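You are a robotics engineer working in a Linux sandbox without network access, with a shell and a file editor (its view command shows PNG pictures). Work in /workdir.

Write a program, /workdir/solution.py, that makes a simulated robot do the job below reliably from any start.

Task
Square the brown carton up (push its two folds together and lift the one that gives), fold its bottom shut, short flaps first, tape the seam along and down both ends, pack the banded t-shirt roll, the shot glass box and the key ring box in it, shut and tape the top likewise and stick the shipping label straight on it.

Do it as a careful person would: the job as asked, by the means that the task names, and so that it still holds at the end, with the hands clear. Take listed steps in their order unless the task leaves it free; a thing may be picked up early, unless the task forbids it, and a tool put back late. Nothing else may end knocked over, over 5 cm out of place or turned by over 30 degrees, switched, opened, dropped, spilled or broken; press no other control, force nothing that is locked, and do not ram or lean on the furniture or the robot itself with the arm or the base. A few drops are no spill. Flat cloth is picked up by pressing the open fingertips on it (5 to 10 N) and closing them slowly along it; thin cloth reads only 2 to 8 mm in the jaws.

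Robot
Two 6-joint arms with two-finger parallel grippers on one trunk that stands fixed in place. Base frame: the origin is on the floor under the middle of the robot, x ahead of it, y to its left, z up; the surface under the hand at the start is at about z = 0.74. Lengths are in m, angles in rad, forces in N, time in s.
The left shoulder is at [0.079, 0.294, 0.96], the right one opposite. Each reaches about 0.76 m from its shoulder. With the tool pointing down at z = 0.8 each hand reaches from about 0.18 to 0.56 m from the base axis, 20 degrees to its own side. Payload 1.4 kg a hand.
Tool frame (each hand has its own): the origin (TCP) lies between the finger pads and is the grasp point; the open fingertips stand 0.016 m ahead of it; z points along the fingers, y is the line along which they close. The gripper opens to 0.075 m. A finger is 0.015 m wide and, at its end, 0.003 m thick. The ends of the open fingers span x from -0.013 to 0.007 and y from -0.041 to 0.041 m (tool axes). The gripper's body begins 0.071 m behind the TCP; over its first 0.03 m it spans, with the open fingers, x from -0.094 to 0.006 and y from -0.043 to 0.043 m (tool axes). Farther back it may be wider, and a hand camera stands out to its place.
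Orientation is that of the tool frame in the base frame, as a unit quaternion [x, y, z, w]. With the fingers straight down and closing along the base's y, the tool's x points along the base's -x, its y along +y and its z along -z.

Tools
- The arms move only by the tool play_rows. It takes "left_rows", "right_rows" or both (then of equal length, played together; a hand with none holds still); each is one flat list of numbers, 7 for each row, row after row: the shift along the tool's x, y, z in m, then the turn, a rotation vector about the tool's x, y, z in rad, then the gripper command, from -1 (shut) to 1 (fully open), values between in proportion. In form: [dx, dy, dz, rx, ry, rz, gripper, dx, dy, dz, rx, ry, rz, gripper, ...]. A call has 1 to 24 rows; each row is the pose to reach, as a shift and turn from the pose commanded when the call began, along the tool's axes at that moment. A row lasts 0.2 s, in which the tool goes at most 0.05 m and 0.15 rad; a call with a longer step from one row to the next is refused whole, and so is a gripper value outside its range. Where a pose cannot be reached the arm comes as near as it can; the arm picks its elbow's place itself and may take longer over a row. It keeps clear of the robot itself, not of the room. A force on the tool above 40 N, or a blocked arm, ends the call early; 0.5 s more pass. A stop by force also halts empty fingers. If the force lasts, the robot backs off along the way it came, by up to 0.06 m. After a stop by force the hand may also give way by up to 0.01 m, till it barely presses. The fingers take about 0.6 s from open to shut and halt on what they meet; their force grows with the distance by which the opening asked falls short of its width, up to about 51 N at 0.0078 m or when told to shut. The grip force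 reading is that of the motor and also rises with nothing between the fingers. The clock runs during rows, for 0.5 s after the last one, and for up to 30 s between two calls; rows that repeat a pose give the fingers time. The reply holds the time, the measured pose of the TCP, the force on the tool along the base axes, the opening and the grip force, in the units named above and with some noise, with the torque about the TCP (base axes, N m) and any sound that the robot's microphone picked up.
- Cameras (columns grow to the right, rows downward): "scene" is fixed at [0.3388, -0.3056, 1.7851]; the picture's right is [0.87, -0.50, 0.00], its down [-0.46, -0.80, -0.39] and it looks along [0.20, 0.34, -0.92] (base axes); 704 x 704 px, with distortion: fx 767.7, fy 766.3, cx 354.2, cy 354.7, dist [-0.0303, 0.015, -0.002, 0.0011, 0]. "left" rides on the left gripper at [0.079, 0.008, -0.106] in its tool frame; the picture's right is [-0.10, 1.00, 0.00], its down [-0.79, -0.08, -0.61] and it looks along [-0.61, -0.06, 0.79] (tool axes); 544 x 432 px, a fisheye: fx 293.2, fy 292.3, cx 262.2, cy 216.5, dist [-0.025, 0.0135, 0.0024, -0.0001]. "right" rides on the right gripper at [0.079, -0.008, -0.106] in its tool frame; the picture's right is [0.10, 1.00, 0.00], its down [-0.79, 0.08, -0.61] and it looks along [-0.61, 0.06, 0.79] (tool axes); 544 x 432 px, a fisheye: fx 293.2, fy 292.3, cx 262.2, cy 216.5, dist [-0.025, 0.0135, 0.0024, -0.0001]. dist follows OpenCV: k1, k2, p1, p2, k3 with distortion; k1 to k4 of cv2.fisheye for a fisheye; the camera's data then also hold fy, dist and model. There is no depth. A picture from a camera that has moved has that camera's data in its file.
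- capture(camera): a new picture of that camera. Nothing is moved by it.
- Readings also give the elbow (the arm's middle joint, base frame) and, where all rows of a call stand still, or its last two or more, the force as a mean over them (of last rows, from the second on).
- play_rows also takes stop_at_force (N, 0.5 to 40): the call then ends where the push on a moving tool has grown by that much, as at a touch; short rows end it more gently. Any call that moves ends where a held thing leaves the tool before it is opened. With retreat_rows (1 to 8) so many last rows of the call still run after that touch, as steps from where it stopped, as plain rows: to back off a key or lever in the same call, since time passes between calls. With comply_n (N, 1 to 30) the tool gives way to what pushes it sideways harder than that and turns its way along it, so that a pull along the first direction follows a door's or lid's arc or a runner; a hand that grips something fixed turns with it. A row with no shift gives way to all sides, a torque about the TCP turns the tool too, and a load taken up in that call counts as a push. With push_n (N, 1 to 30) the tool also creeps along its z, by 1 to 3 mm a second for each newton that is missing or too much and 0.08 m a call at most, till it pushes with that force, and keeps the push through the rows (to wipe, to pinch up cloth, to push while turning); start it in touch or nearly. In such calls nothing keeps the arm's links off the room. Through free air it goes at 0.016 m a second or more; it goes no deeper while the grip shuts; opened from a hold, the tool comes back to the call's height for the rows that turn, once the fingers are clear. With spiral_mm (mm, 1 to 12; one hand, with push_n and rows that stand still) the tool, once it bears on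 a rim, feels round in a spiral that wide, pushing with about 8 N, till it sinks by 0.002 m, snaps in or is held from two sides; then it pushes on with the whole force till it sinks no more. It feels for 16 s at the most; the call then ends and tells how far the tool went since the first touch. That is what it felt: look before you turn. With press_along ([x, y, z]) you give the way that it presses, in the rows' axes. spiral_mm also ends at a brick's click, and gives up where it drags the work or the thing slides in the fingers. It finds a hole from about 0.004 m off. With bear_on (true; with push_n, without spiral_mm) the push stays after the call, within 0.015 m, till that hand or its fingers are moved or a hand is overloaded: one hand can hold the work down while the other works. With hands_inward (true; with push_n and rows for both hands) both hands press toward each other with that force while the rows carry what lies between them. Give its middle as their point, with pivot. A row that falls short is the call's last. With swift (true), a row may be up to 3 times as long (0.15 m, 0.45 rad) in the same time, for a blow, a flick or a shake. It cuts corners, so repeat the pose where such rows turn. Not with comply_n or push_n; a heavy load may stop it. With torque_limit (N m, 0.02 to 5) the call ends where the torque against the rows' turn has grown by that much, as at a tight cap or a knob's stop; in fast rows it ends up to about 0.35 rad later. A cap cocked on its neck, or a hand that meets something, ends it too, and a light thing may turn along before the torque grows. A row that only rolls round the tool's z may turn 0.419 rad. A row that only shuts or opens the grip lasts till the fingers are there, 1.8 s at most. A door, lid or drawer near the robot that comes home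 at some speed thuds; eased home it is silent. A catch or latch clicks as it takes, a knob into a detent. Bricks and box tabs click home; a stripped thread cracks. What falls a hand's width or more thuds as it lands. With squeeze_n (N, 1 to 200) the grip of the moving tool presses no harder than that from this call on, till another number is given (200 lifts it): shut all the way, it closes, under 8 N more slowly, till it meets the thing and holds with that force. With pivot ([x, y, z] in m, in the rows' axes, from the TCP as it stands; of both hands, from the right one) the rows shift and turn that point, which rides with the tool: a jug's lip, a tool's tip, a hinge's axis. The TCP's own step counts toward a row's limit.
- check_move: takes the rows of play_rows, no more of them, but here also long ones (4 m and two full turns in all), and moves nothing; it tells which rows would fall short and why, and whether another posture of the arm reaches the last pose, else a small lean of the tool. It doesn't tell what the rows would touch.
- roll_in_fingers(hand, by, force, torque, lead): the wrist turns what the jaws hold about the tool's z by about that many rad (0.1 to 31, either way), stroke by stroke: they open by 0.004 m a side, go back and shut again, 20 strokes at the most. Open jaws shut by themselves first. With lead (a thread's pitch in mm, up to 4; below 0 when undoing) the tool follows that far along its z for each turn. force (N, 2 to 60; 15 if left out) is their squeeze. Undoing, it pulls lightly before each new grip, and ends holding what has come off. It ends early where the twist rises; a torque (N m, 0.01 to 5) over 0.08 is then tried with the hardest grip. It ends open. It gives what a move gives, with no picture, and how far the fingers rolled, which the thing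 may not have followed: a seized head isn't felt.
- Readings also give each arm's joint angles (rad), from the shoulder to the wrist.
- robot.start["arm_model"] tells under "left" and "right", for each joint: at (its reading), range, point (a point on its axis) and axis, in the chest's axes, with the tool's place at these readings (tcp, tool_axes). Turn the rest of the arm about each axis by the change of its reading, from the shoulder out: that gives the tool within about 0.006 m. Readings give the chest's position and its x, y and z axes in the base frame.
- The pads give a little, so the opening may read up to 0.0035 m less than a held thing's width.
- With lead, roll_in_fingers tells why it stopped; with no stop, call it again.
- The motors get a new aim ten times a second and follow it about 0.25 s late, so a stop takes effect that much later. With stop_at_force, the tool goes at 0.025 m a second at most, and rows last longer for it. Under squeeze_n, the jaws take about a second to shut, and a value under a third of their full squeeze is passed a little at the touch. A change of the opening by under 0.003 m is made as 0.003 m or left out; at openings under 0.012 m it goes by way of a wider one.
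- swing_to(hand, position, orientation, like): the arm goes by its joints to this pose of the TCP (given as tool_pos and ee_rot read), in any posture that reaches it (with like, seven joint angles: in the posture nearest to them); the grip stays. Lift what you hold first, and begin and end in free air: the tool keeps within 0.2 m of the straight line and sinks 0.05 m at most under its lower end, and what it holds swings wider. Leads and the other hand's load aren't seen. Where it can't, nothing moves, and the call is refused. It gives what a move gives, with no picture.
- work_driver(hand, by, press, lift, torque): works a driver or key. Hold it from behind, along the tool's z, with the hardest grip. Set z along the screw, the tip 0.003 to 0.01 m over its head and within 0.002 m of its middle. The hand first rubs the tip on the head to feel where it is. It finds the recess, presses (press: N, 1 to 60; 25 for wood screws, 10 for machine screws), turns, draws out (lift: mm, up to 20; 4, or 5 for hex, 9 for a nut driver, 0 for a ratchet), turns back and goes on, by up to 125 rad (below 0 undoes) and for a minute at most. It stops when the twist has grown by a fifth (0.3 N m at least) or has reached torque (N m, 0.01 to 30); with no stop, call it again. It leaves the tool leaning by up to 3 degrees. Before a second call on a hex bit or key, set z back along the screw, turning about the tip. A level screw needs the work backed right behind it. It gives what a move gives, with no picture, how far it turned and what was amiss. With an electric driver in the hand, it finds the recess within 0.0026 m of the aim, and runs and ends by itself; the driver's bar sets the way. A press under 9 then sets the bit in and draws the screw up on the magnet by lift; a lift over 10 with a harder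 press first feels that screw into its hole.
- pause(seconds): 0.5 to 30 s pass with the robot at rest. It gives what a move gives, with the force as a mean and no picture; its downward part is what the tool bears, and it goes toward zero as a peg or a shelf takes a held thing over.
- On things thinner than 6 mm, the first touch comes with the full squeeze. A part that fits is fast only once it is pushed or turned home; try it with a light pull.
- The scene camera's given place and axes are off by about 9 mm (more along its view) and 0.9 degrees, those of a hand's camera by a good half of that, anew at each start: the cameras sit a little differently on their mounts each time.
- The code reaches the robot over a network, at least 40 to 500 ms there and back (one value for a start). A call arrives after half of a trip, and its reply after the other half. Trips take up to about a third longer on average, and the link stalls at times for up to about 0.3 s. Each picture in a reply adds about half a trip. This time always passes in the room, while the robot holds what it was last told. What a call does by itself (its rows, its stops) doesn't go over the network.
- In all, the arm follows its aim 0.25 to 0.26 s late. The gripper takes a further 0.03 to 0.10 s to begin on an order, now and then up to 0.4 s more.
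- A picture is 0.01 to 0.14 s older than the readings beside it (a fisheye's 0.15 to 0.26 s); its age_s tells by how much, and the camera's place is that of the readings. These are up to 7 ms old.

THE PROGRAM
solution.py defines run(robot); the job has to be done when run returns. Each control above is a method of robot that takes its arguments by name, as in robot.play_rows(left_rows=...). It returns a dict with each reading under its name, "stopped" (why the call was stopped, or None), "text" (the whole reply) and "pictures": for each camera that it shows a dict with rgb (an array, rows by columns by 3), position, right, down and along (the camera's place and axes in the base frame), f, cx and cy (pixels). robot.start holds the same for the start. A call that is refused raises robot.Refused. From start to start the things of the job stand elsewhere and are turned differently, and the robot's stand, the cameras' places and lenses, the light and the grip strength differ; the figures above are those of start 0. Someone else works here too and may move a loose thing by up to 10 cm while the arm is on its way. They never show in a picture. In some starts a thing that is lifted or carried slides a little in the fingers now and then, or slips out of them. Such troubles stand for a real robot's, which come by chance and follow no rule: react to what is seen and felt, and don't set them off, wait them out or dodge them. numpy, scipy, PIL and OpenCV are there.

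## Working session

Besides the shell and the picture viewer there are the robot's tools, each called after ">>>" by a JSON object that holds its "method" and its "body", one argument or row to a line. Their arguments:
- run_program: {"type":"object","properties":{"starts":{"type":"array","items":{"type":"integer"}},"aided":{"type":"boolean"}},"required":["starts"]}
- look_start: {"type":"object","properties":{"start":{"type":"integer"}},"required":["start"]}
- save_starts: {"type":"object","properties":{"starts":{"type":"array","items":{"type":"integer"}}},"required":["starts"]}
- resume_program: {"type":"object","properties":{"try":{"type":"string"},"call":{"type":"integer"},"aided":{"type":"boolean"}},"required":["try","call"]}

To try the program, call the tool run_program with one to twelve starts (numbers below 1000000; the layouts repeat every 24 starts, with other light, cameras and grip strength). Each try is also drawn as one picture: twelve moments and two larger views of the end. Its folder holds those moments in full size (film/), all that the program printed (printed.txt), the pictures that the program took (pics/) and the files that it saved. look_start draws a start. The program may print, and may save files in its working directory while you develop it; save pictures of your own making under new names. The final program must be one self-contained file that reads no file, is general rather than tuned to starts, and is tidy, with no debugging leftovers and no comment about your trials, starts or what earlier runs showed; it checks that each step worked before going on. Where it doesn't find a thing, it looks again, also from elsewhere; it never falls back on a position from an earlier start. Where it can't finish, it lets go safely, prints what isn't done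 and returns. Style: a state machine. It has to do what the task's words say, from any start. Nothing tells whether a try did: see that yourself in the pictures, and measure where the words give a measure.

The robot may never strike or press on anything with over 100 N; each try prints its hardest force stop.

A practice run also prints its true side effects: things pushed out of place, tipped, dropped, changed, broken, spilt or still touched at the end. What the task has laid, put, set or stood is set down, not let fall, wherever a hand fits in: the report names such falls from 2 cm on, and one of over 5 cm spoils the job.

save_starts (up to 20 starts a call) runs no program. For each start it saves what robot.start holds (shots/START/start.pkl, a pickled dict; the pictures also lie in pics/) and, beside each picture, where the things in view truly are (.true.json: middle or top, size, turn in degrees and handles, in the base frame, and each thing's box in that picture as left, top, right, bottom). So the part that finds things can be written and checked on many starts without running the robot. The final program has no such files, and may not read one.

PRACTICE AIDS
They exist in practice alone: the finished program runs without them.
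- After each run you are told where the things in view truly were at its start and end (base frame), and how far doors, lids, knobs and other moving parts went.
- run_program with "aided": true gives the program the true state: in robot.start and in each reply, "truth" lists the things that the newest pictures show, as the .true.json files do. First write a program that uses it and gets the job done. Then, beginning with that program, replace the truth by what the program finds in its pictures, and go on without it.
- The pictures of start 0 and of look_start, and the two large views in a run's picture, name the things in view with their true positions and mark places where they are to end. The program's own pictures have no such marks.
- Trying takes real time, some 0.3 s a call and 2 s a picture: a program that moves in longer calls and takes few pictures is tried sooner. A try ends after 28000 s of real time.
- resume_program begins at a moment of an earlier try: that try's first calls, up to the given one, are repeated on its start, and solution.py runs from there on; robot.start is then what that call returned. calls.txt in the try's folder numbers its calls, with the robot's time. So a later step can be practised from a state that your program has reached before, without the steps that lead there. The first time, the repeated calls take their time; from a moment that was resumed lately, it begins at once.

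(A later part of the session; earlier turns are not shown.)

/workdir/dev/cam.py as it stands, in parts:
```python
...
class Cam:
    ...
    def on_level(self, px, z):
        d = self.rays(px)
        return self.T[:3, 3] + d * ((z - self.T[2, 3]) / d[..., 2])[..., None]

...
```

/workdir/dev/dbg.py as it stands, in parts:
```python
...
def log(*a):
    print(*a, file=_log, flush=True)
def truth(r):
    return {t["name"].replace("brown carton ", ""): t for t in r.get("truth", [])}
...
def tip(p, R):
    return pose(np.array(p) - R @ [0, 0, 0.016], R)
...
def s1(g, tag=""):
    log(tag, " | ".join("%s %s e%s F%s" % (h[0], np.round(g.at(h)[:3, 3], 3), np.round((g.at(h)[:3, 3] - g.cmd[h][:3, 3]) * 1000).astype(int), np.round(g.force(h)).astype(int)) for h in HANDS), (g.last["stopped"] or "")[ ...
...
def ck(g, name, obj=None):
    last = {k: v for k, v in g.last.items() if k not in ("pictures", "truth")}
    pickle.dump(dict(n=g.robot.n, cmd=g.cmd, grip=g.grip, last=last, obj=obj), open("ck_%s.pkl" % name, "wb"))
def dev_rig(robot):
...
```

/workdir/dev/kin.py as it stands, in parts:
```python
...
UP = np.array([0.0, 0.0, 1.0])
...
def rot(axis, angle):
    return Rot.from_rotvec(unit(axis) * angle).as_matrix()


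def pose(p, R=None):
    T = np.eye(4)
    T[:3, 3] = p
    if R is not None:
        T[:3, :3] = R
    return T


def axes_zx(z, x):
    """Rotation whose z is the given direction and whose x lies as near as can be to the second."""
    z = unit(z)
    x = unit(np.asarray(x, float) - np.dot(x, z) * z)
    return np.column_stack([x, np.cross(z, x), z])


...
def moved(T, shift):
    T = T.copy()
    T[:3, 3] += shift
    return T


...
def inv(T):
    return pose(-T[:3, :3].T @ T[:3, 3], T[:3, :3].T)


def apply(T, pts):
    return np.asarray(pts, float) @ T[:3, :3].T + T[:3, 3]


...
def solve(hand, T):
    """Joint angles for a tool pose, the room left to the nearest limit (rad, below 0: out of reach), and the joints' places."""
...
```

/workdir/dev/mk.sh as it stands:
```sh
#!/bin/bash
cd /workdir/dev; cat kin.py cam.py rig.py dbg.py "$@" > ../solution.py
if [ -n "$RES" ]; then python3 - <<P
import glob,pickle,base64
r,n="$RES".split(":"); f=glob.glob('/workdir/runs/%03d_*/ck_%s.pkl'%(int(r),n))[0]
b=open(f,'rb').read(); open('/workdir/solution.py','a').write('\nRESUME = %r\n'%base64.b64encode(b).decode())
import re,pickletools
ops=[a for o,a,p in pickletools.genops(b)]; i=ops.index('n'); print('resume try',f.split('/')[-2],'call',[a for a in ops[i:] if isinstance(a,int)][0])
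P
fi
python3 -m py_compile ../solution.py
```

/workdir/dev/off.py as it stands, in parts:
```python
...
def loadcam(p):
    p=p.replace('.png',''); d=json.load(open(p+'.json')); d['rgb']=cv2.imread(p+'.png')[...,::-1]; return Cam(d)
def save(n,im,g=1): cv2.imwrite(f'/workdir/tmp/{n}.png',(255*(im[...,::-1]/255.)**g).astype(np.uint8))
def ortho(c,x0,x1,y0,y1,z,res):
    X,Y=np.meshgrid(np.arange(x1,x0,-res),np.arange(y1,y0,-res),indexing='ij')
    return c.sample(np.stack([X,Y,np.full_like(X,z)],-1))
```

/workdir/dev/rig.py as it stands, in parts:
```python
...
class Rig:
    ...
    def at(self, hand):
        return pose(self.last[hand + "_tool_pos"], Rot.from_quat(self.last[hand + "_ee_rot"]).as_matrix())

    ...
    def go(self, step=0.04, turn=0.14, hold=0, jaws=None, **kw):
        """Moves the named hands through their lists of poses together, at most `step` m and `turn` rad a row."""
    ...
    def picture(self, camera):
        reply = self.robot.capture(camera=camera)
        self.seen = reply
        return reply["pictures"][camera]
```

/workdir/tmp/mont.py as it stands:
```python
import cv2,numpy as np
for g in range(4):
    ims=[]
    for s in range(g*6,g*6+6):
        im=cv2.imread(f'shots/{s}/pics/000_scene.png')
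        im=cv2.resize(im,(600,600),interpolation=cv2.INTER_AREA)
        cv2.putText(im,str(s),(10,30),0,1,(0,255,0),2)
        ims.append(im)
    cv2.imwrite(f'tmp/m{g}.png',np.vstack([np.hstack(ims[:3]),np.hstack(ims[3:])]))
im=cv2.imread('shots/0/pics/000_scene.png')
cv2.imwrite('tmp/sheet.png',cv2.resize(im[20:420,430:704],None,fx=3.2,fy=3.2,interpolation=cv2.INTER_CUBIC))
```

```bash
cd /workdir; cat dev/e2.py; echo ------; cat dev/e3.py; echo -----; cat dev/e4.py; cat dev/cam.py dev/off.py; ls runs; ls start0/pics
```

```text
def run(robot):
    g = dev_rig(robot)
    X = 0.457; yl = 0.277; yh = 0.068; W = 0.15
    RL = axes_zx([0.45, 0, -1], [0, 1, 0]); RR = axes_zx([0.15, 0.9, -1], [-1, 0, 0])
    L = tip([0.315, 0.16, 0.74], RL); R = tip([X + 0.006, yh - W - 0.025, 0.744], RR)
    g.go(left=[moved(L, [0, 0, 0.05]), moved(L, [0, 0, 0.02])], right=[moved(R, [0, 0, 0.12]), moved(R, [0, 0, 0.02])], jaws={"left": 0, "right": 0})
    g.go(left=moved(L, [0, 0, -0.012]), right=R, step=0.01)
    L[2, 3] = g.at("left")[2, 3] + 0.007
    g.go(left=moved(L, [0, 0, 0.004])); g.go(left=moved(L, [0.03, 0, 0]), step=0.005)
    g.go(left=moved(L, [0.03, 0, -0.025]), step=0.005)
    R1 = moved(R, [0, 0.04, 0])
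    g.go(right=R1, step=0.005)
    g.go(right=moved(R1, [0, 0.008, 0.04]), step=0.004); s1(g); tr(g); ck(g, "a")
    yh = 0.071
    def arc(a, r):
        a = np.radians(a)
        return tip([0.47, yh - r * np.cos(a) - 0.006 * np.sin(a), 0.743 + r * np.sin(a)], RR)
    g.go(right=[arc(a, 0.135 - 0.001 * (a - 18)) for a in range(18, 41, 2)], step=0.01); s1(g); tr(g, "40")
    g.go(right=[arc(a, 0.113) for a in range(35, 14, -5)]); s1(g); tr(g, "back15")
    g.go(right=[arc(a, 0.113) for a in range(20, 91, 5)]); s1(g); tr(g, "90"); ck(g, "sq")
    g.go(right=[arc(a, 0.113) for a in range(85, 29, -5)]); s1(g); tr(g, "back 30")
    g.last = g.robot.pause(seconds=10); tr(g, "wait")
    g.go(right=[arc(a, 0.113) for a in range(35, 116, 5)]); s1(g); tr(g, "115")
    g.go(right=[arc(a, 0.113) for a in range(110, 39, -5)]); s1(g); tr(g, "back 40")
    g.last = g.robot.pause(seconds=10); tr(g, "wait")
------
def run(robot):
    g = dev_rig(robot)
    yh = 0.085
    def arc(a, r):
        a = np.radians(a)
        return tip([0.46, yh - r * np.cos(a) - 0.006 * np.sin(a), 0.743 + r * np.sin(a)], axes_zx([0.3, 0.9, -1], [-1, 0, 0]))
    def cyc(top, hold=0, r=0.105):
        g.go(right=[arc(a, r) for a in range(60, top + 1, 5)]); s1(g)
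        if hold: g.last = g.robot.pause(seconds=hold)
        tr(g, "at %d hold %d" % (top, hold))
        g.go(right=[arc(a, r + 0.01) for a in range(top - 5, 39, -5)]); tr(g, "   back")
    cyc(105); cyc(105); cyc(105, 30); cyc(105); cyc(130); cyc(150); cyc(170)
    g.last = g.robot.pause(seconds=30); tr(g, "wait")
-----
ROLLER = np.array([0.234, -0.033, 0.0])
def run(robot):
    g = dev_rig(robot)
    b = np.radians(40)
    HG = pose([0.04, 0, -0.004], axes_zx([np.sin(b), 0, -np.cos(b)], [-1, 0, 0]))
    G0 = pose([0.465, 0.237, 0.769], rot(UP, np.radians(4)))
    G = G0 @ HG
    R = tip([0.44, -0.175, 0.752], axes_zx([0.2, 0.6, -1], [-1, 0, 0]))
    g.go(left=[moved(G, [-0.03, 0, 0.1]), G], right=[moved(R, [0, 0, 0.1]), moved(R, [0, 0, 0.02])], jaws={"right": 0})
    g.go(jaws={"left": 0}, right=moved(R, [0, 0, -0.02]), hold=5, step=0.01)
    g.go(left=moved(G, [-0.04, 0, 0.17]))
    def gun(y, z, a):
        a = np.radians(a)
        Rg = axes_zx([-1, 0, 0], [0, -np.cos(a), -np.sin(a)])
        return pose(np.array([0.48, y, z]) - Rg @ ROLLER, Rg) @ HG
    def show(tag):
        T = g.at("left") @ inv(HG)
        log(tag, "roller", apply(T, ROLLER), "xg", T[:3, 0], "zg", T[:3, 2]); s1(g)
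        t = tr(g).get("red tape gun"); log("    ", t)
        log("    ", [t for t in g.seen["truth"] if "tape" in t["name"] and "gun" not in t["name"]])
    g.go(left=gun(-0.03, 0.88, 25)); show("air"); ck(g, "air")
    g.go(left=gun(-0.03, 0.74, 25), step=0.015); show("down"); ck(g, "down")
    g.go(left=gun(0.10, 0.74, 25), step=0.01); show("drag"); ck(g, "drag")
    g.go(left=gun(0.10, 0.83, 25), step=0.01); show("lift")
    g.go(left=gun(0.10, 0.90, 25), step=0.01); show("lift")
    g.go(left=gun(0.15, 0.92, 25), step=0.01); show("lift")
import cv2


class Cam:
    """A picture with its camera's place and lens."""

    def __init__(self, pic):
        self.rgb = np.ascontiguousarray(pic["rgb"]).astype(np.uint8) if "rgb" in pic else None
        U, _, Vt = np.linalg.svd(np.column_stack([pic["right"], pic["down"], pic["along"]]).astype(float))
        self.T = pose(pic["position"], U @ Vt)
        self.f = np.array([pic["f"], pic.get("fy", pic["f"])], float)
        self.c = np.array([pic["cx"], pic["cy"]], float)
        self.k = np.array(list(pic.get("dist", [])) + [0.0] * 5, float)[:5]
        self.fisheye = pic.get("model") == "fisheye"

    def project(self, pts):
        p = (np.asarray(pts, float) - self.T[:3, 3]) @ self.T[:3, :3]
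        k = self.k
        if self.fisheye:
            r = np.maximum(np.hypot(p[..., 0], p[..., 1]), 1e-9)
            t = np.arctan2(r, p[..., 2])
            t2 = t * t
            d = p[..., :2] * (t * (1 + t2 * (k[0] + t2 * (k[1] + t2 * (k[2] + t2 * k[3])))) / r)[..., None]
        else:
            depth = np.maximum(p[..., 2], 1e-3)
            x, y = np.clip(p[..., 0] / depth, -1.5, 1.5), np.clip(p[..., 1] / depth, -1.5, 1.5)
            r2 = x * x + y * y
            radial = 1 + r2 * (k[0] + r2 * (k[1] + r2 * k[4]))
            d = np.stack([x * radial + 2 * k[2] * x * y + k[3] * (r2 + 2 * x * x),
                          y * radial + k[2] * (r2 + 2 * y * y) + 2 * k[3] * x * y], -1)
        return d * self.f + self.c

    def rays(self, px):
        px = np.asarray(px, float)
        K = np.array([[self.f[0], 0, self.c[0]], [0, self.f[1], self.c[1]], [0, 0, 1]])
        flat = px.reshape(-1, 1, 2)
        n = cv2.fisheye.undistortPoints(flat, K, self.k[:4]) if self.fisheye else cv2.undistortPoints(flat, K, self.k)
        d = np.column_stack([n.reshape(-1, 2), np.ones(len(flat))]) @ self.T[:3, :3].T
        return (d / np.linalg.norm(d, axis=1, keepdims=True)).reshape(px.shape[:-1] + (3,))

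    def on_level(self, px, z):
        d = self.rays(px)
        return self.T[:3, 3] + d * ((z - self.T[2, 3]) / d[..., 2])[..., None]

    def sample(self, pts, image=None):
        uv = self.project(pts).astype(np.float32)
        return cv2.remap(self.rgb if image is None else image, uv[..., 0], uv[..., 1], cv2.INTER_LINEAR)
import sys,json,pickle,os
for _f in ('kin','cam'): exec(open(f'/workdir/dev/{_f}.py').read())
np.set_printoptions(precision=4, suppress=True, linewidth=200)
def loadcam(p):
    p=p.replace('.png',''); d=json.load(open(p+'.json')); d['rgb']=cv2.imread(p+'.png')[...,::-1]; return Cam(d)
def save(n,im,g=1): cv2.imwrite(f'/workdir/tmp/{n}.png',(255*(im[...,::-1]/255.)**g).astype(np.uint8))
def ortho(c,x0,x1,y0,y1,z,res):
    X,Y=np.meshgrid(np.arange(x1,x0,-res),np.arange(y1,y0,-res),indexing='ij')
    return c.sample(np.stack([X,Y,np.full_like(X,z)],-1))
003_start2
004_start7
005_start7
006_start20
007_start14
008_start14
009_start14
010_start14
011_start14
012_start14
013_start14
014_start7
000_left.json
000_left.png
000_right.json
000_right.png
000_scene.json
000_scene.png
```

View /workdir/start0/pics/000_scene.png

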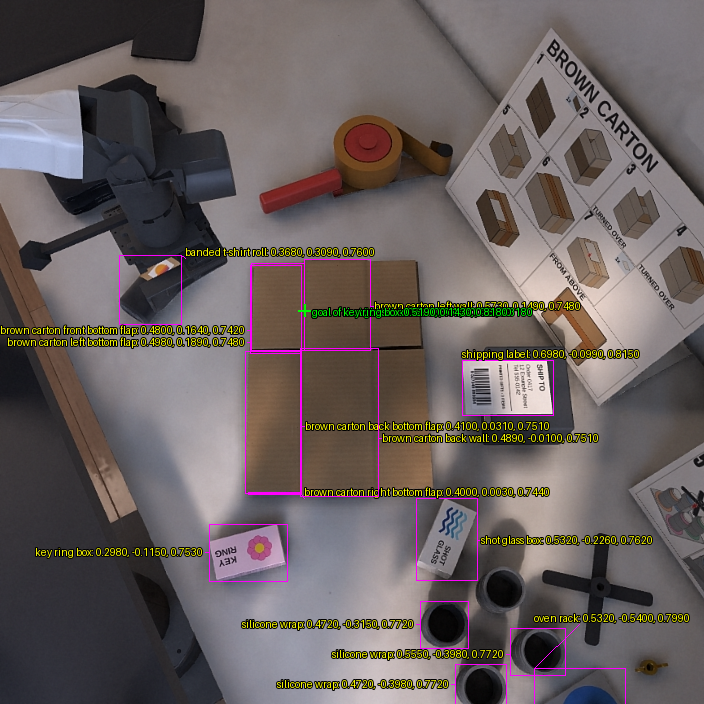

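```bash
cd /workdir; ls runs/004_start7/pics runs/005_start7/pics runs/014_start7/pics runs/006_start20/pics runs/003_start2/pics| grep -v json | tr '\n' ' '; ls -t tmp | head -50; cat dev/mont.py
```

```text
runs/003_start2/pics: 000_left.png 000_right.png 000_scene.png 001_scene.png  runs/004_start7/pics: 000_left.png 000_right.png 000_scene.png 002_left.png 004_left.png 007_left.png 010_right.png 011_scene.png  runs/005_start7/pics: 000_left.png 000_right.png 000_scene.png 003_left.png 006_left.png 008_left.png 010_scene.png 013_right.png 018_right.png  runs/006_start20/pics: 000_left.png 000_right.png 000_scene.png 003_left.png 004_right.png 007_scene.png 009_scene.png 011_scene.png 013_scene.png 015_scene.png 018_scene.png  runs/014_start7/pics: 000_left.png 000_right.png 000_scene.png 007_scene.png 009_scene.png 011_scene.png 013_scene.png 015_scene.png 017_scene.png a.png
tab2.py
tab.py
sheet.png
m3.png
m2.png
m1.png
m0.png
mont.py
#!/usr/bin/env python3
# mont.py out cols scale files...
import sys,cv2,numpy as np,os
out,cols,sc=sys.argv[1],int(sys.argv[2]),float(sys.argv[3]); fs=sys.argv[4:]
ims=[]
for f in fs:
    im=cv2.imread(f); im=cv2.resize(im,None,fx=sc,fy=sc,interpolation=cv2.INTER_AREA if sc<1 else cv2.INTER_CUBIC)
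    g=float(os.environ.get('GAMMA',1)); im=(255*(im/255.)**g).astype(np.uint8)
    cv2.putText(im,os.path.basename(f)[:-4],(5,16),0,0.5,(0,255,0),1); ims.append(im)
H=max(i.shape[0] for i in ims);W=max(i.shape[1] for i in ims)
ims=[cv2.copyMakeBorder(i,0,H-i.shape[0],0,W-i.shape[1],0) for i in ims]
while len(ims)%cols: ims.append(np.zeros_like(ims[0]))
cv2.imwrite('/workdir/tmp/'+out+'.png',np.vstack([np.hstack(ims[k:k+cols]) for k in range(0,len(ims),cols)]))
```

```bash
cd /workdir; GAMMA=0.7 dev/mont.py a 3 1.0 runs/005_start7/pics/003_left.png runs/005_start7/pics/006_left.png runs/005_start7/pics/008_left.png runs/005_start7/pics/013_right.png runs/005_start7/pics/018_right.png runs/004_start7/pics/004_left.png
```

```text
(no output)
```

View /workdir/tmp/a.png

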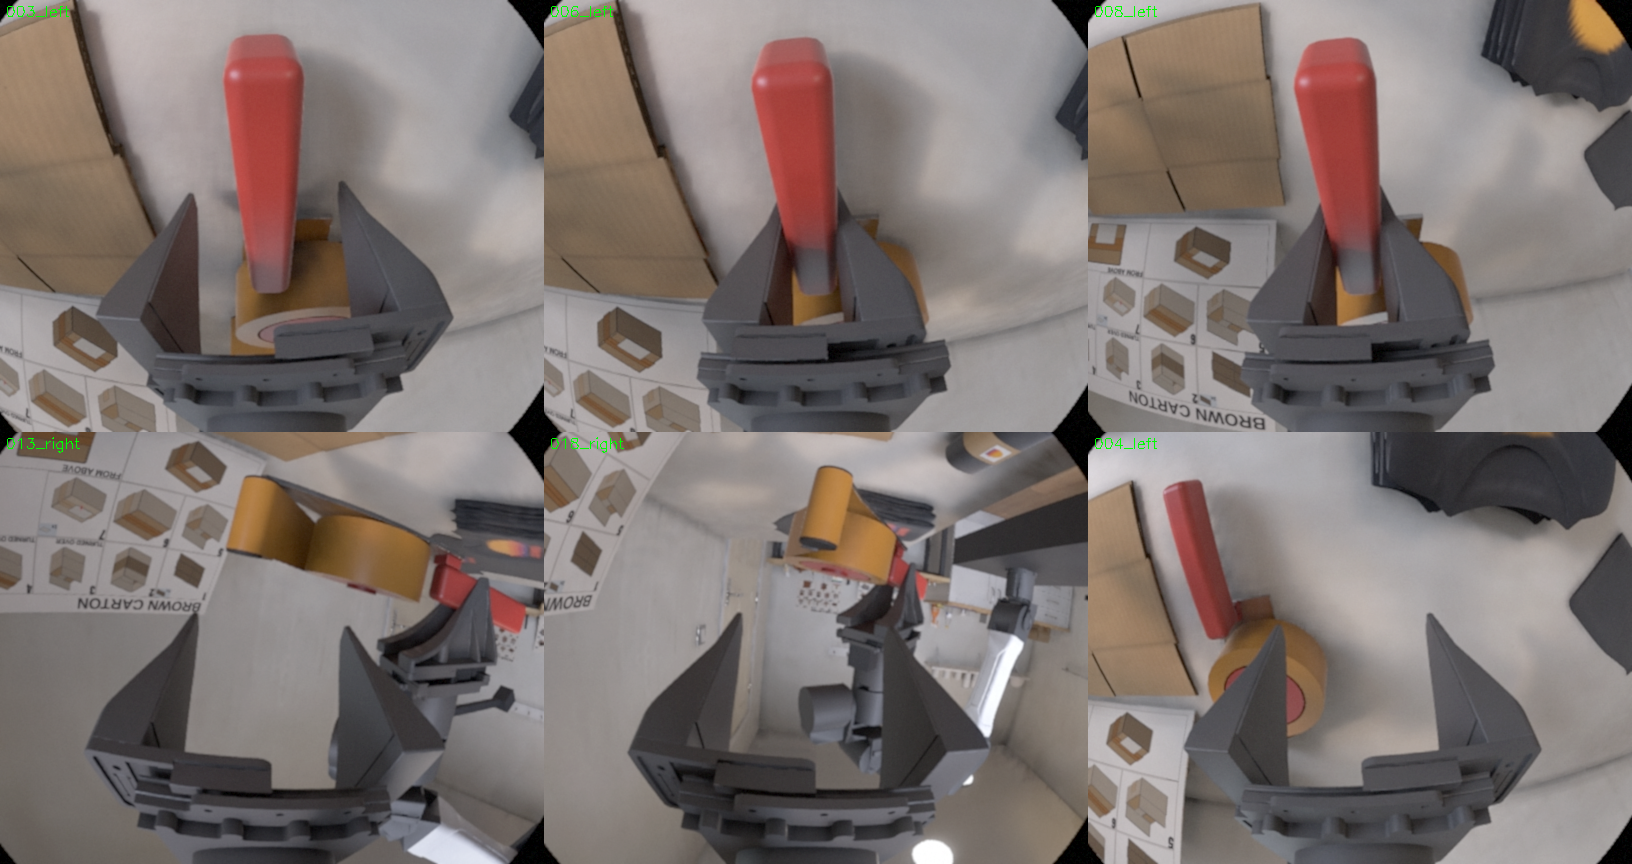

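```bash
cd /workdir; cat > tmp/v.py <<'E'
exec(open('/workdir/dev/off.py').read())
import glob
ims=[]
for s in [0,2,7,14,20,5]:
    c=loadcam(f'shots/{s}/pics/000_scene.png')
    rgb=c.rgb.astype(int)
    red=((rgb[...,0]>1.9*rgb[...,1])&(rgb[...,0]>70)).astype(np.uint8)
    n,l,stt,cen=cv2.connectedComponentsWithStats(red)
    k=1+np.argsort(-stt[1:,4])[:2]
    p=c.on_level(cen[k],0.79); p=p[np.argmax(p[:,0])]
    ims.append(ortho(c,p[0]-0.08,p[0]+0.15,p[1]-0.11,p[1]+0.08,0.795,0.0005)[:450,:370])
save('a',np.vstack([np.hstack(ims[:3]),np.hstack(ims[3:])]),0.7)
E
python3 tmp/v.py
```

```text
(no output)
```

View /workdir/tmp/a.png

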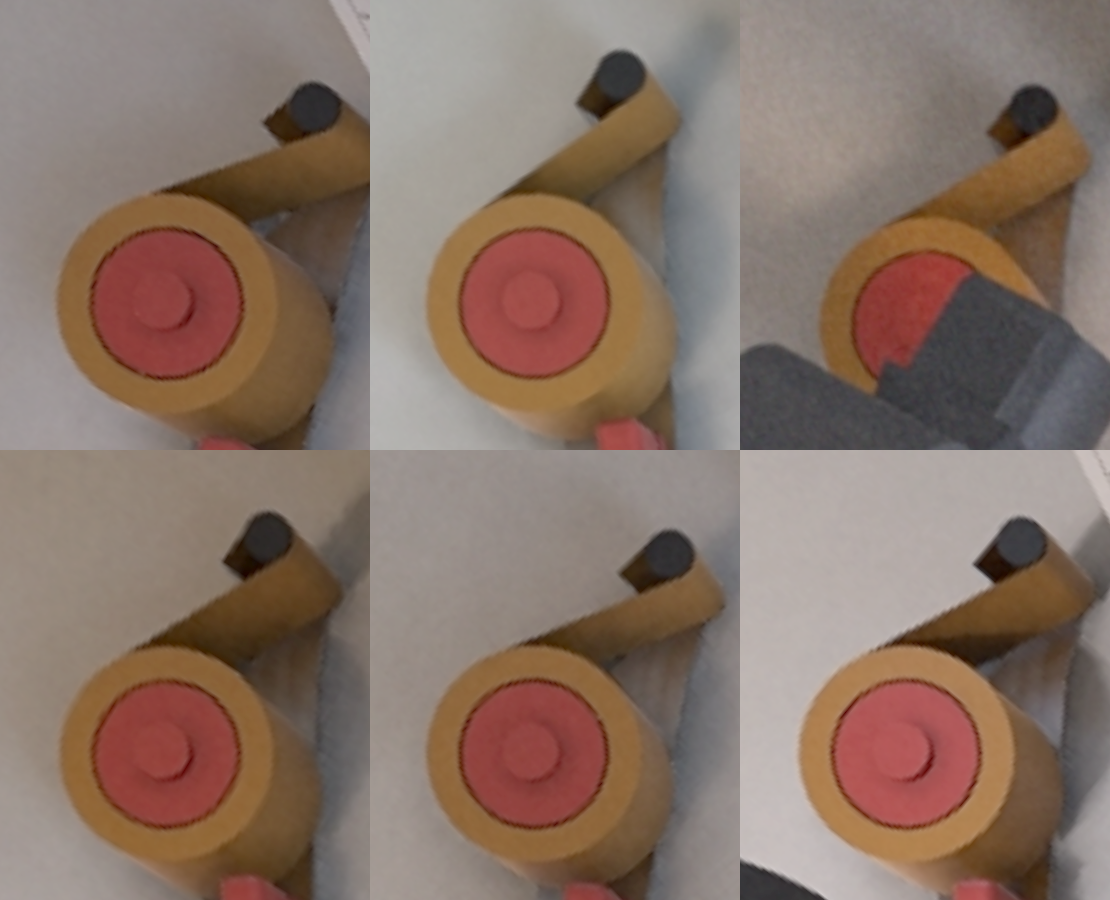

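```bash
cd /workdir
cat > tmp/s1.py <<'E'
exec(open('/workdir/dev/off.py').read())
ROLLER=np.array([0.234,-0.033,0])
def HG(b,u=0.04):
    b=np.radians(b); return pose([u,0,-0.004],axes_zx([np.sin(b),0,-np.cos(b)],[-1,0,0]))
def gun(p,t,a):
    a=np.radians(a); xg=-t*np.cos(a)-UP*np.sin(a); yg=-t*np.sin(a)+UP*np.cos(a)
    R=np.column_stack([xg,yg,np.cross(xg,yg)]); return pose(p-R@ROLLER,R)
def room(c,psi,b,top):
    t=np.array([np.cos(psi),np.sin(psi),0]); r=9
    for s,dz,a in [(-.125,-.04,100),(-.125,0.02,90),(-.1,.0125,60),(0,.0125,45),(.12,.0125,45),(.12,-.045,35),(.12,-.045,80)]:
        r=min(r,solve('left',gun(np.array([*c,top+dz])+s*t,t,a)@HG(b))[1])
    return r
for b in (40,20):
  for c in [(.35,0),(.45,0),(.35,.12),(.45,.12),(.55,.12),(.45,.22)]:
    print(b,c,' '.join('%d:%.1f/%.1f'%(p,room(c,np.radians(p),b,.918),room(c,np.radians(p),b,.85)) for p in range(-180,180,15) if max(room(c,np.radians(p),b,.918),room(c,np.radians(p),b,.85))>0))
E
python3 tmp/s1.py
```

```text
40 (0.35, 0) 
40 (0.45, 0) 
40 (0.35, 0.12) 
40 (0.45, 0.12) 
40 (0.55, 0.12) 
40 (0.45, 0.22) 
20 (0.35, 0) 
20 (0.45, 0) 
20 (0.35, 0.12) 
20 (0.45, 0.12) 
20 (0.55, 0.12) 
20 (0.45, 0.22) 
```

```bash
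cd /workdir; cat >> tmp/s1.py <<'E'
print()
for c,top in [((.45,.12),.918),((.45,.12),.85)]:
 for psi in (180,150,120,0,-30,-60):
  t=np.array([np.cos(np.radians(psi)),np.sin(np.radians(psi)),0])
  print(c,top,psi)
  for s,dz,a in [(-.125,-.04,100),(-.1,.0125,60),(.12,-.045,35),(.12,-.045,80)]:
    q,r,P=solve('left',gun(np.array([*c,top+dz])+s*t,t,a)@HG(40)); print('    ',a,np.round(np.degrees(q)),round(r,2),P[3])
E
python3 tmp/s1.py | tail -62
```

```text
20 (0.45, 0.22) 

(0.45, 0.12) 0.918 180
     100 [ 29.  72.  14. 131. 128. -53.] -2.72 [ 0.6539 -0.0317  1.1354]
     60 [ 41.  61.  14. 130. 142. -23.] -0.92 [ 0.445  -0.0317  1.1784]
     35 [ 78.  34.  91. 116. 132.  41.] -0.48 [ 0.1301 -0.0317  1.0533]
     80 [ 52.  51.  36. 133. 124. -20.] -0.79 [ 0.3161 -0.0317  1.1419]
(0.45, 0.12) 0.918 150
     100 [ 40.  69.  14. 118. 137. -75.] -2.12 [ 0.5507 -0.1133  1.1354]
     60 [ 45.  39.  45.  84. 145. -67.] 0.06 [ 0.3698 -0.0088  1.1784]
     35 [ 76. -14. 140.  81. 156.   1.] 0.13 [0.0971 0.1486 1.0533]
     80 [ 51.  13.  91.  90. 139. -57.] -0.04 [0.2582 0.0556 1.1419]
(0.45, 0.12) 0.918 120
     100 [  50.   65.   14.   99.  141. -105.] -0.95 [ 0.4206 -0.1324  1.1354]
     60 [  44.    8.   93.   36.  131. -108.] 0.18 [0.3161 0.0485 1.1784]
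     35 [ -12.  -65.  166.   11.   75. -125.] -0.11 [0.1587 0.3212 1.0533]
     80 [  36.  -17.  122.   41.  131. -122.] -0.07 [0.2517 0.1601 1.1419]
(0.45, 0.12) 0.918 0
     100 [  9. -24. 127.  58.  42. 103.] 0.27 [0.2461 0.2717 1.1354]
     60 [  4.  40.  45. 121.  38.  96.] -0.58 [0.455  0.2717 1.1784]
     35 [  2.  80.  14. 140.  38.  92.] -2.95 [0.7699 0.2717 1.0533]
     80 [  3.  64.  14. 109.  40.  95.] -0.68 [0.5839 0.2717 1.1419]
(0.45, 0.12) 0.918 -30
     100 [-10.  14.  94. 105.  49.  32.] -0.3 [0.3493 0.3533 1.1354]
     60 [  6.  62.  14. 151.  55.  65.] -1.11 [0.5302 0.2488 1.1784]
     35 [ 16.  81.  14. 147.  52.  80.] -3.73 [0.8029 0.0914 1.0533]
     80 [ 11.  68.  14. 127.  46.  64.] -1.69 [0.6418 0.1844 1.1419]
(0.45, 0.12) 0.918 -60
     100 [-10.  57.  28. 142.  68.   6.] -0.95 [0.4794 0.3724 1.1354]
     60 [ 12.  66.  14. 155.  74.  48.] -1.39 [0.5839 0.1915 1.1784]
     35 [ 29.  82.  14. 151.  67.  71.] -3.86 [ 0.7413 -0.0812  1.0533]
     80 [ 21.  70.  14. 138.  59.  43.] -2.19 [0.6483 0.0799 1.1419]
(0.45, 0.12) 0.85 180
     100 [ 29.  77.  14. 126. 128. -53.] -2.49 [ 0.6539 -0.0317  1.0674]
     60 [ 41.  67.  14. 124. 142. -23.] -0.62 [ 0.445  -0.0317  1.1104]
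     35 [ 78.  41.  96. 103. 132.  41.] -0.26 [ 0.1301 -0.0317  0.9853]
     80 [ 52.  48.  58. 115. 124. -20.] -0.47 [ 0.3161 -0.0317  1.0739]
(0.45, 0.12) 0.85 150
     100 [ 40.  75.  14. 113. 137. -75.] -1.87 [ 0.5507 -0.1133  1.0674]
     60 [ 45.  35.  68.  66. 145. -67.] 0.38 [ 0.3698 -0.0088  1.1104]
     35 [ 76.  -3. 150.  60. 156.   1.] 0.39 [0.0971 0.1486 0.9853]
     80 [ 51.  16. 104.  75. 139. -57.] 0.22 [0.2582 0.0556 1.0739]
(0.45, 0.12) 0.85 120
     100 [  50.   71.   14.   93.  141. -105.] -0.65 [ 0.4206 -0.1324  1.0674]
     60 [  44.    9.  107.   21.  131. -108.] 0.18 [0.3161 0.0485 1.1104]
     35 [ -12.  -59.  182.  -11.   75. -125.] -0.12 [0.1587 0.3212 0.9853]
     80 [  36.  -14.  136.   25.  131. -122.] -0.07 [0.2517 0.1601 1.0739]
(0.45, 0.12) 0.85 0
     100 [  9. -22. 141.  41.  42. 103.] 0.27 [0.2461 0.2717 1.0674]
     60 [  4.  36.  67. 103.  38.  96.] -0.26 [0.455  0.2717 1.1104]
     35 [  2.  85.  14. 135.  38.  92.] -2.84 [0.7699 0.2717 0.9853]
     80 [  3.  70.  14. 103.  40.  95.] -0.36 [0.5839 0.2717 1.0739]
(0.45, 0.12) 0.85 -30
     100 [-10.  17. 106.  90.  49.  32.] -0.04 [0.3493 0.3533 1.0674]
     60 [  6.  68.  14. 145.  55.  65.] -1.0 [0.5302 0.2488 1.1104]
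     35 [ 16.  86.  14. 143.  52.  80.] -3.64 [0.8029 0.0914 0.9853]
     80 [ 11.  74.  14. 122.  46.  64.] -1.42 [0.6418 0.1844 1.0739]
(0.45, 0.12) 0.85 -60
     100 [-10.  52.  53. 122.  68.   6.] -0.6 [0.4794 0.3724 1.0674]
     60 [ 12.  71.  14. 149.  74.  48.] -1.09 [0.5839 0.1915 1.1104]
     35 [ 29.  86.  14. 146.  67.  71.] -3.77 [ 0.7413 -0.0812  0.9853]
     80 [ 21.  76.  14. 133.  59.  43.] -1.95 [0.6483 0.0799 1.0739]
```

```bash
cd /workdir; GAMMA=0.8 dev/mont.py a 2 0.9 runs/014_start7/pics/000_scene.png runs/014_start7/pics/011_scene.png; cat runs/014_start7/log.txt | cut -c1-250; python3 -c "
import json
for t in json.load(open('shots/7/pics/000_scene.true.json')) if isinstance(json.load(open('shots/7/pics/000_scene.true.json')),list) else json.load(open('shots/7/pics/000_scene.true.json'))['things']: print({k:v for k,v in t.items() if k!='box'})
"
```

```text
air roller [ 0.4544 -0.0181  0.8291] xg [-0.0537 -0.8785 -0.4747] zg [-0.9919 -0.0079  0.1268]
 l [0.473 0.137 0.949] e[-11   5 -42] F[-1  0  0] | r [ 0.451 -0.178  0.778] e[13  5 32] F[-6  0 16] 
 t=11 backB=0 backT=0 backwall=178 frontB=0 frontT=0 leftB=0 leftT=0 leftwall=2 | front None | in ([0.467, 0.06, 0.818], -90.0)
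     {'name': 'red tape gun', 'centre': [0.468, 0.086, 0.919], 'size': [0.307, 0.125, 0.058], 'yaw': -98.0, 'tilt': 75, 'foot_top_z': [0.787, 1.051], 'handles': [[0.475, 0.177, 0.948]]}
     []
down roller [ 0.4922 -0.0424  0.7832] xg [ 0.0237 -0.9355 -0.3525] zg [-0.9964  0.0064 -0.084 ]
 l [0.489 0.127 0.883] e[ 5 -4 31] F[ 1 -2  0] | r [ 0.451 -0.178  0.778] e[14  5 32] F[-5 -1 15] 
 t=14 backB=0 backT=0 backwall=178 frontB=0 frontT=0 leftB=0 leftT=0 leftwall=2 | front None | in ([0.467, 0.06, 0.818], -90.0)
     {'name': 'red tape gun', 'centre': [0.49, 0.073, 0.861], 'size': [0.307, 0.125, 0.058], 'yaw': -92.0, 'tilt': 88, 'foot_top_z': [0.749, 0.973], 'handles': [[0.494, 0.166, 0.877]]}
     []
!!REACH left -0.11 [-0.1047  0.7019  2.6388 -1.4002  0.8507 -2.1641] [0.484  0.2619 0.8519]
   >> left hand out of reach, approached as far as the arm can: row 9 (row 9: joint 4, 6 at its end (1 is at the shoulder); short by 0.012 m and 0.017 rad)
drag roller [0.4904 0.0326 0.7767] xg [ 0.0142 -0.9374 -0.348 ] zg [-0.998   0.008  -0.0623]
 l [0.49  0.203 0.875] e[  6 -59  23] F[-1 -2  3] | r [ 0.451 -0.178  0.778] e[14  5 32] F[-7 -1 16] 
 t=17 backB=0 backT=0 backwall=178 frontB=0 frontT=0 leftB=0 leftT=0 leftwall=2 | front None | in ([0.467, 0.06, 0.818], -90.0)
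     {'name': 'red tape gun', 'centre': [0.49, 0.147, 0.857], 'size': [0.307, 0.125, 0.058], 'yaw': -93.0, 'tilt': 87, 'foot_top_z': [0.748, 0.965], 'handles': [[0.494, 0.241, 0.869]]}
     []
!!REACH left -0.11 [-0.1047  0.6457  2.649  -1.3541  0.8507 -2.1641] [0.484  0.2619 0.8619]
lift roller [0.4598 0.0518 0.7977] xg [-0.0279 -0.9082 -0.4176] zg [-0.9922 -0.0257  0.122 ]
 l [0.473 0.214 0.908] e[-11 -48 -34] F[ 2  0 -9] | r [ 0.451 -0.178  0.778] e[14  5 32] F[-7 -1 16] 
 t=20 backB=0 backT=0 backwall=178 frontB=0 leftB=0 leftT=0 leftwall=2 | front None | in ([0.467, 0.06, 0.818], -90.0)
     {'name': 'red tape gun', 'centre': [0.471, 0.161, 0.883], 'size': [0.307, 0.125, 0.058], 'yaw': -95.0, 'tilt': 76, 'foot_top_z': [0.762, 1.004], 'handles': [[0.474, 0.254, 0.903]]}
     []
!!REACH left -0.11 [-0.1047  0.1619  2.6398 -0.8612  0.8507 -2.1641] [0.484  0.2619 0.9519]
lift roller [0.4612 0.055  0.8611] xg [-0.0251 -0.9056 -0.4234] zg [-0.9908 -0.0338  0.131 ]
 l [0.474 0.217 0.972] e[-10 -45 -40] F[ 1  0 -7] | r [ 0.451 -0.178  0.778] e[14  5 32] F[-6 -1 16] 
 t=22 backB=0 backT=0 backwall=178 frontB=0 leftB=0 leftT=0 leftwall=2 | front None | in ([0.467, 0.06, 0.818], -90.0)
     {'name': 'red tape gun', 'centre': [0.472, 0.162, 0.947], 'size': [0.307, 0.125, 0.058], 'yaw': -95.0, 'tilt': 75, 'foot_top_z': [0.825, 1.069], 'handles': [[0.475, 0.255, 0.967]]}
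     []
!!REACH left -0.21 [-0.2836 -0.0931  2.4377 -0.3307  0.6862 -2.2658] [0.484  0.3119 1.0319]
   >> left hand out of reach, approached as far as the arm can: row 3 (row 3: joint 6 at its end (1 is at the shoulder); short by 0.011 m and 0.017 rad)
lift roller [0.4642 0.0683 0.8697] xg [-0.0139 -0.912  -0.41  ] zg [-0.9904 -0.0439  0.1312]
 l [0.475 0.232 0.978] e[ -9 -80 -53] F[ 1 -1 -6] | r [ 0.451 -0.178  0.778] e[14  5 32] F[-5 -1 16] 
 t=24 backB=0 backT=0 backwall=178 frontB=0 leftB=0 leftT=0 leftwall=2 | front None | in ([0.467, 0.06, 0.818], -90.0)
     {'name': 'red tape gun', 'centre': [0.473, 0.177, 0.954], 'size': [0.307, 0.125, 0.058], 'yaw': -94.0, 'tilt': 75, 'foot_top_z': [0.834, 1.074], 'handles': [[0.476, 0.27, 0.973]]}
     []
{'name': 'banded t-shirt roll', 'centre': [0.28, 0.068, 0.76], 'size': [0.15, 0.054, 0.04], 'yaw': 82.0, 'tilt': 0, 'foot_top_z': [0.74, 0.78]}
{'name': 'brown carton inside', 'top': [0.467, 0.06, 0.818], 'size': [0.198, 0.138], 'yaw': -90.0}
{'name': 'shot glass box', 'centre': [0.346, -0.31, 0.762], 'size': [0.088, 0.045, 0.045], 'yaw': -91.0, 'tilt': 0, 'foot_top_z': [0.74, 0.785]}
{'name': 'key ring box', 'centre': [0.303, -0.128, 0.753], 'size': [0.09, 0.05, 0.026], 'yaw': -100.0, 'tilt': 0, 'foot_top_z': [0.74, 0.766]}
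{'name': 'shipping label', 'centre': [0.492, -0.28, 0.815], 'size': [0.076, 0.114, 0.0], 'yaw': -103.0, 'tilt': 0, 'foot_top_z': [0.814, 0.816]}
{'name': 'brown carton left bottom flap', 'centre': [0.426, 0.09, 0.748], 'handles': [[0.396, 0.066, 0.749]], 'moves': 'turns', 'axis': [0.0, -1.0, 0.03], 'pivot': [0.464, 0.09, 0.748], 'now': 0.0, 'shut_open': [90.0, 0.0]}
{'name': 'brown carton front bottom flap', 'centre': [0.422, 0.06, 0.742], 'handles': [[0.393, 0.094, 0.742]], 'moves': 'turns', 'axis': [0.0, 1.0, 0.0], 'pivot': [0.46, 0.06, 0.742], 'now': 0.0, 'shut_open': [90.0, 0.0]}
{'name': 'brown carton back bottom flap', 'centre': [0.422, -0.09, 0.751], 'handles': [[0.392, -0.124, 0.751]], 'moves': 'turns', 'axis': [0.0, -1.0, 0.0], 'pivot': [0.46, -0.09, 0.751], 'now': 0.0, 'shut_open': [90.0, 0.0]}
{'name': 'brown carton left wall', 'centre': [0.511, 0.09, 0.748], 'moves': 'turns', 'axis': [-1.0, 0.0, 0.0], 'pivot': [0.511, 0.015, 0.749], 'now': 2.0, 'shut_open': [90.0, 0.0]}
{'name': 'label feeder', 'centre': [0.517, -0.286, 0.777], 'size': [0.12, 0.118, 0.075], 'yaw': -103.0, 'tilt': 0, 'foot_top_z': [0.74, 0.815]}
{'name': 'brown carton back wall', 'centre': [0.511, -0.09, 0.751], 'moves': 'turns', 'axis': [-1.0, 0.0, 0.0], 'pivot': [0.51, -0.195, 0.749], 'now': 178.0, 'shut_open': [90.0, 0.0]}
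{'name': 'silicone wrap', 'centre': [0.422, -0.415, 0.772], 'size': [0.052, 0.051, 0.064], 'yaw': -90.0, 'tilt': 0, 'foot_top_z': [0.74, 0.804]}
{'name': 'red tape gun', 'centre': [0.557, 0.26, 0.769], 'size': [0.307, 0.125, 0.058], 'yaw': 4.0, 'tilt': 0, 'foot_top_z': [0.74, 0.798], 'handles': [[0.465, 0.237, 0.769]]}
{'name': 'brown carton left top flap', 'centre': [0.596, 0.089, 0.748], 'handles': [[0.626, 0.089, 0.748]], 'moves': 'turns', 'axis': [0.0, 1.0, -0.03], 'pivot': [0.558, 0.089, 0.748], 'now': 0.0, 'shut_open': [90.0, 0.0]}
{'name': 'folded printed t-shirt', 'centre': [0.338, 0.466, 0.792], 'size': [0.189, 0.229, 0.021], 'yaw': -90.0, 'tilt': 0, 'foot_top_z': [0.782, 0.802]}
{'name': 'brown carton front top flap', 'centre': [0.6, 0.059, 0.742], 'handles': [[0.63, 0.059, 0.742]], 'moves': 'turns', 'axis': [0.0, -1.0, 0.0], 'pivot': [0.562, 0.059, 0.742], 'now': 0.0, 'shut_open': [90.0, 0.0]}
```

View /workdir/tmp/a.png

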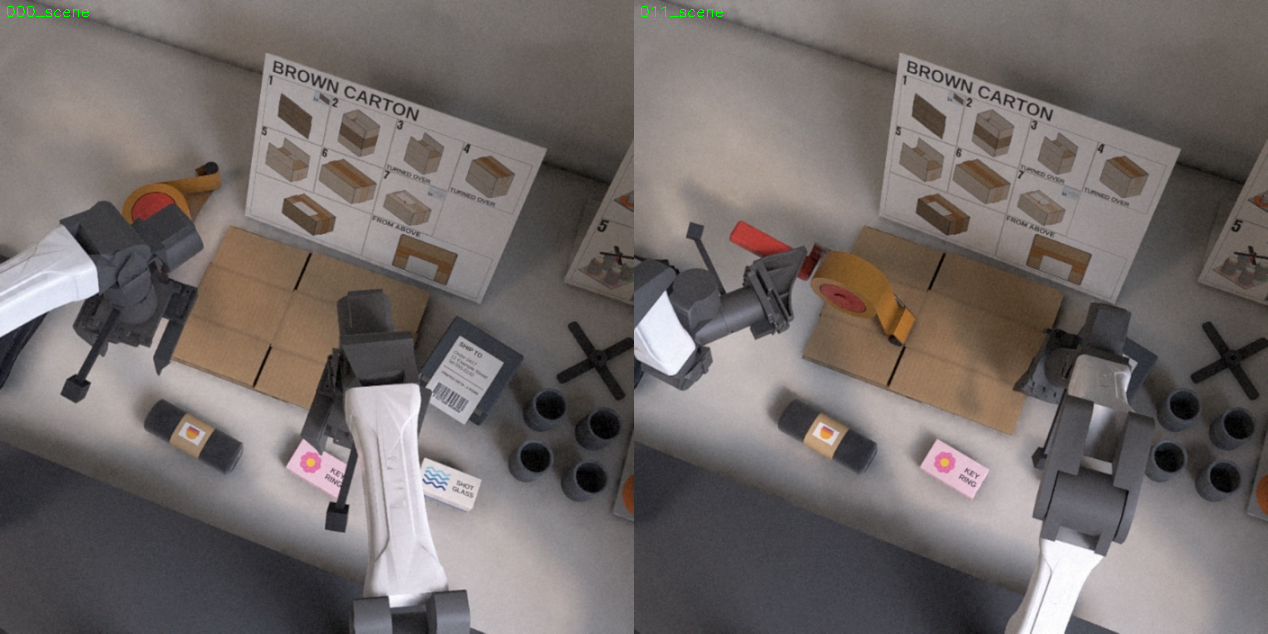

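```bash
cd /workdir; cat > dev/e5.py <<'E'
ROLLER = np.array([0.234, -0.033, 0.0])
b = np.radians(40)
HG = pose([0.04, 0, -0.004], axes_zx([np.sin(b), 0, -np.cos(b)], [-1, 0, 0]))
def gun(p, psi, a):
    t = np.array([np.cos(np.radians(psi)), np.sin(np.radians(psi)), 0])
    a = np.radians(a); xg = -t * np.cos(a) - UP * np.sin(a); yg = -t * np.sin(a) + UP * np.cos(a)
    R = np.column_stack([xg, yg, np.cross(xg, yg)]); return pose(np.array(p) - R @ ROLLER, R) @ HG
def show(g, tag):
    T = g.at("left") @ inv(HG)
    log(tag, "roller", apply(T, ROLLER), "a %.0f" % np.degrees(np.arcsin(-T[2, 0])), "zg", T[:3, 2]); s1(g)
    g.picture("scene"); TT = truth(g.seen)
    t = TT.get("red tape gun"); log("    pic", g.robot.n, t and (t["centre"], t["yaw"], t["tilt"], t["foot_top_z"]), [t for t in g.seen["truth"] if "tape" in t["name"] and "gun" not in t["name"]], TT.get("inside", {}).get("top"))
def run(robot):
    g = dev_rig(robot)
    G = pose([0.465, 0.237, 0.769], rot(UP, np.radians(4))) @ HG
    R = tip([0.42, -0.15, 0.752], axes_zx([0.0, 0.5, -1], [-1, 0, 0]))
    g.go(left=[moved(G, [-0.03, 0, 0.1]), G], right=[moved(R, [0, 0, 0.1]), moved(R, [0, 0, 0.02])], jaws={"right": 0})
    g.go(jaws={"left": 0}, right=moved(R, [0, 0, -0.02]), hold=5, step=0.01)
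    g.go(left=moved(G, [-0.04, 0, 0.17]))
    A, B = np.array([0.54, -0.03, 0]), np.array([0.455, 0.055, 0])
    g.go(left=gun(A + [0, 0, 0.88], 135, 50)); show(g, "air"); ck(g, "air")
    g.go(left=gun(A + [0, 0, 0.74], 135, 50), step=0.015); show(g, "down"); ck(g, "down")
    g.go(left=gun(A + [0, 0, 0.71], 135, 50), step=0.015); show(g, "down2"); ck(g, "down2")
    g.go(left=gun(B + [0, 0, 0.71], 135, 50), step=0.01); show(g, "drag"); ck(g, "drag")
    g.go(left=gun(B + [0, 0, 0.84], 135, 50), step=0.01); show(g, "lift")
    g.go(left=gun(B + [0, 0, 0.90], 135, 50), step=0.01); show(g, "lift")
E
dev/mk.sh e5.py
```

```text
(no output)
```

>>> {"method": "run_program", "body": {
  "starts": [7],
  "aided": true
}}

```text
start 7: the program ran to its end; ended at 25 s after 15 calls; force stops 0; side effects: tape gun is still touched; order label feed is still touched; picture: runs/015_start7/film.png
truly, at the start (base frame, m): banded t-shirt roll middle [0.28, 0.068, 0.76], turned 82.0 degrees; brown carton inside top [0.467, 0.06, 0.818], turned -90.0 degrees; shot glass box middle [0.346, -0.31, 0.762], turned -91.0 degrees; key ring box middle [0.303, -0.128, 0.753], turned -100.0 degrees; shipping label middle [0.492, -0.28, 0.815], turned -103.0 degrees; brown carton left bottom flap middle [0.426, 0.09, 0.748], turned to 0.0 degrees (shut 90.0, open 0.0); brown carton front bottom flap middle [0.422, 0.06, 0.742], turned to 0.0 degrees (shut 90.0, open 0.0); brown carton back bottom flap middle [0.422, -0.09, 0.751], turned to 0.0 degrees (shut 90.0, open 0.0); brown carton left wall middle [0.511, 0.09, 0.748], turned to 2.0 degrees (shut 90.0, open 0.0); label feeder middle [0.517, -0.286, 0.777], turned -103.0 degrees; brown carton back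 wall middle [0.511, -0.09, 0.751], turned to 178.0 degrees (shut 90.0, open 0.0); silicone wrap middle [0.422, -0.415, 0.772], turned -90.0 degrees; red tape gun middle [0.557, 0.26, 0.769], turned 4.0 degrees; brown carton left top flap middle [0.596, 0.089, 0.748], turned to 0.0 degrees (shut 90.0, open 0.0); folded printed t-shirt middle [0.338, 0.466, 0.792], turned -90.0 degrees; brown carton front top flap middle [0.6, 0.059, 0.742], turned to 0.0 degrees (shut 90.0, open 0.0)
truly, at the end (base frame, m): banded t-shirt roll middle [0.28, 0.068, 0.76], turned 82.0 degrees; brown carton inside top [0.467, 0.06, 0.818], turned -90.0 degrees; shot glass box middle [0.346, -0.31, 0.762], turned -91.0 degrees; key ring box middle [0.303, -0.128, 0.753], turned -100.0 degrees; shipping label middle [0.492, -0.28, 0.815], turned -104.0 degrees; brown carton right bottom flap middle [0.426, -0.12, 0.744], turned to -0.0 degrees (shut 90.0, open 0.0); brown carton back bottom flap middle [0.422, -0.09, 0.751], turned to 0.0 degrees (shut 90.0, open 0.0); red tape gun middle [0.414, 0.097, 1.002], turned -51.0 degrees; brown carton right wall middle [0.511, -0.121, 0.744], turned to 2.0 degrees (shut 90.0, open 0.0); brown carton back wall middle [0.511, -0.09, 0.751], turned to 178.0 degrees (shut 90.0, open 0.0); label feeder middle [0.518, -0.286, 0.777], turned -104.0 degrees; brown carton back top flap middle [0.6, -0.091, 0.751], turned to 0.4 degrees (shut 90.0, open 0.0); brown carton front bottom flap middle [0.422, 0.06, 0.742], turned to 0.0 degrees (shut 90.0, open 0.0); brown carton left bottom flap middle [0.426, 0.09, 0.748], turned to 0.1 degrees (shut 90.0, open 0.0); silicone wrap middle [0.422, -0.415, 0.772], turned -90.0 degrees; brown carton left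 wall middle [0.511, 0.09, 0.748], turned to 2.0 degrees (shut 90.0, open 0.0)
truly, parts that move: brown carton left bottom flap turns from 90 (shut) to 0 (open) degrees: 0 at the start, 0 to 0.1 on the way, 0.1 at the end; brown carton front bottom flap turns from 90 (shut) to 0 (open) degrees: 0 at the start, 0 to 0 on the way, 0 at the end; brown carton back bottom flap turns from 90 (shut) to 0 (open) degrees: 0 at the start, 0 to 0 on the way, 0 at the end; brown carton left wall turns from 90 (shut) to 0 (open) degrees: 2 at the start, 2 to 2 on the way, 2 at the end; brown carton back wall turns from 90 (shut) to 0 (open) degrees: 178 at the start, 178 to 178 on the way, 178 at the end; brown carton left top flap turns from 90 (shut) to 0 (open) degrees: 0 at the start, 0 to 0 on the way, 0 at the end; brown carton front top flap turns from 90 (shut) to 0 (open) degrees: 0 at the start, 0 to 0.1 on the way, 0.1 at the end; brown carton back top flap turns from 90 (shut) to 0 (open) degrees: 0 at the start, 0 to 0.5 on the way, 0.4 at the end
```

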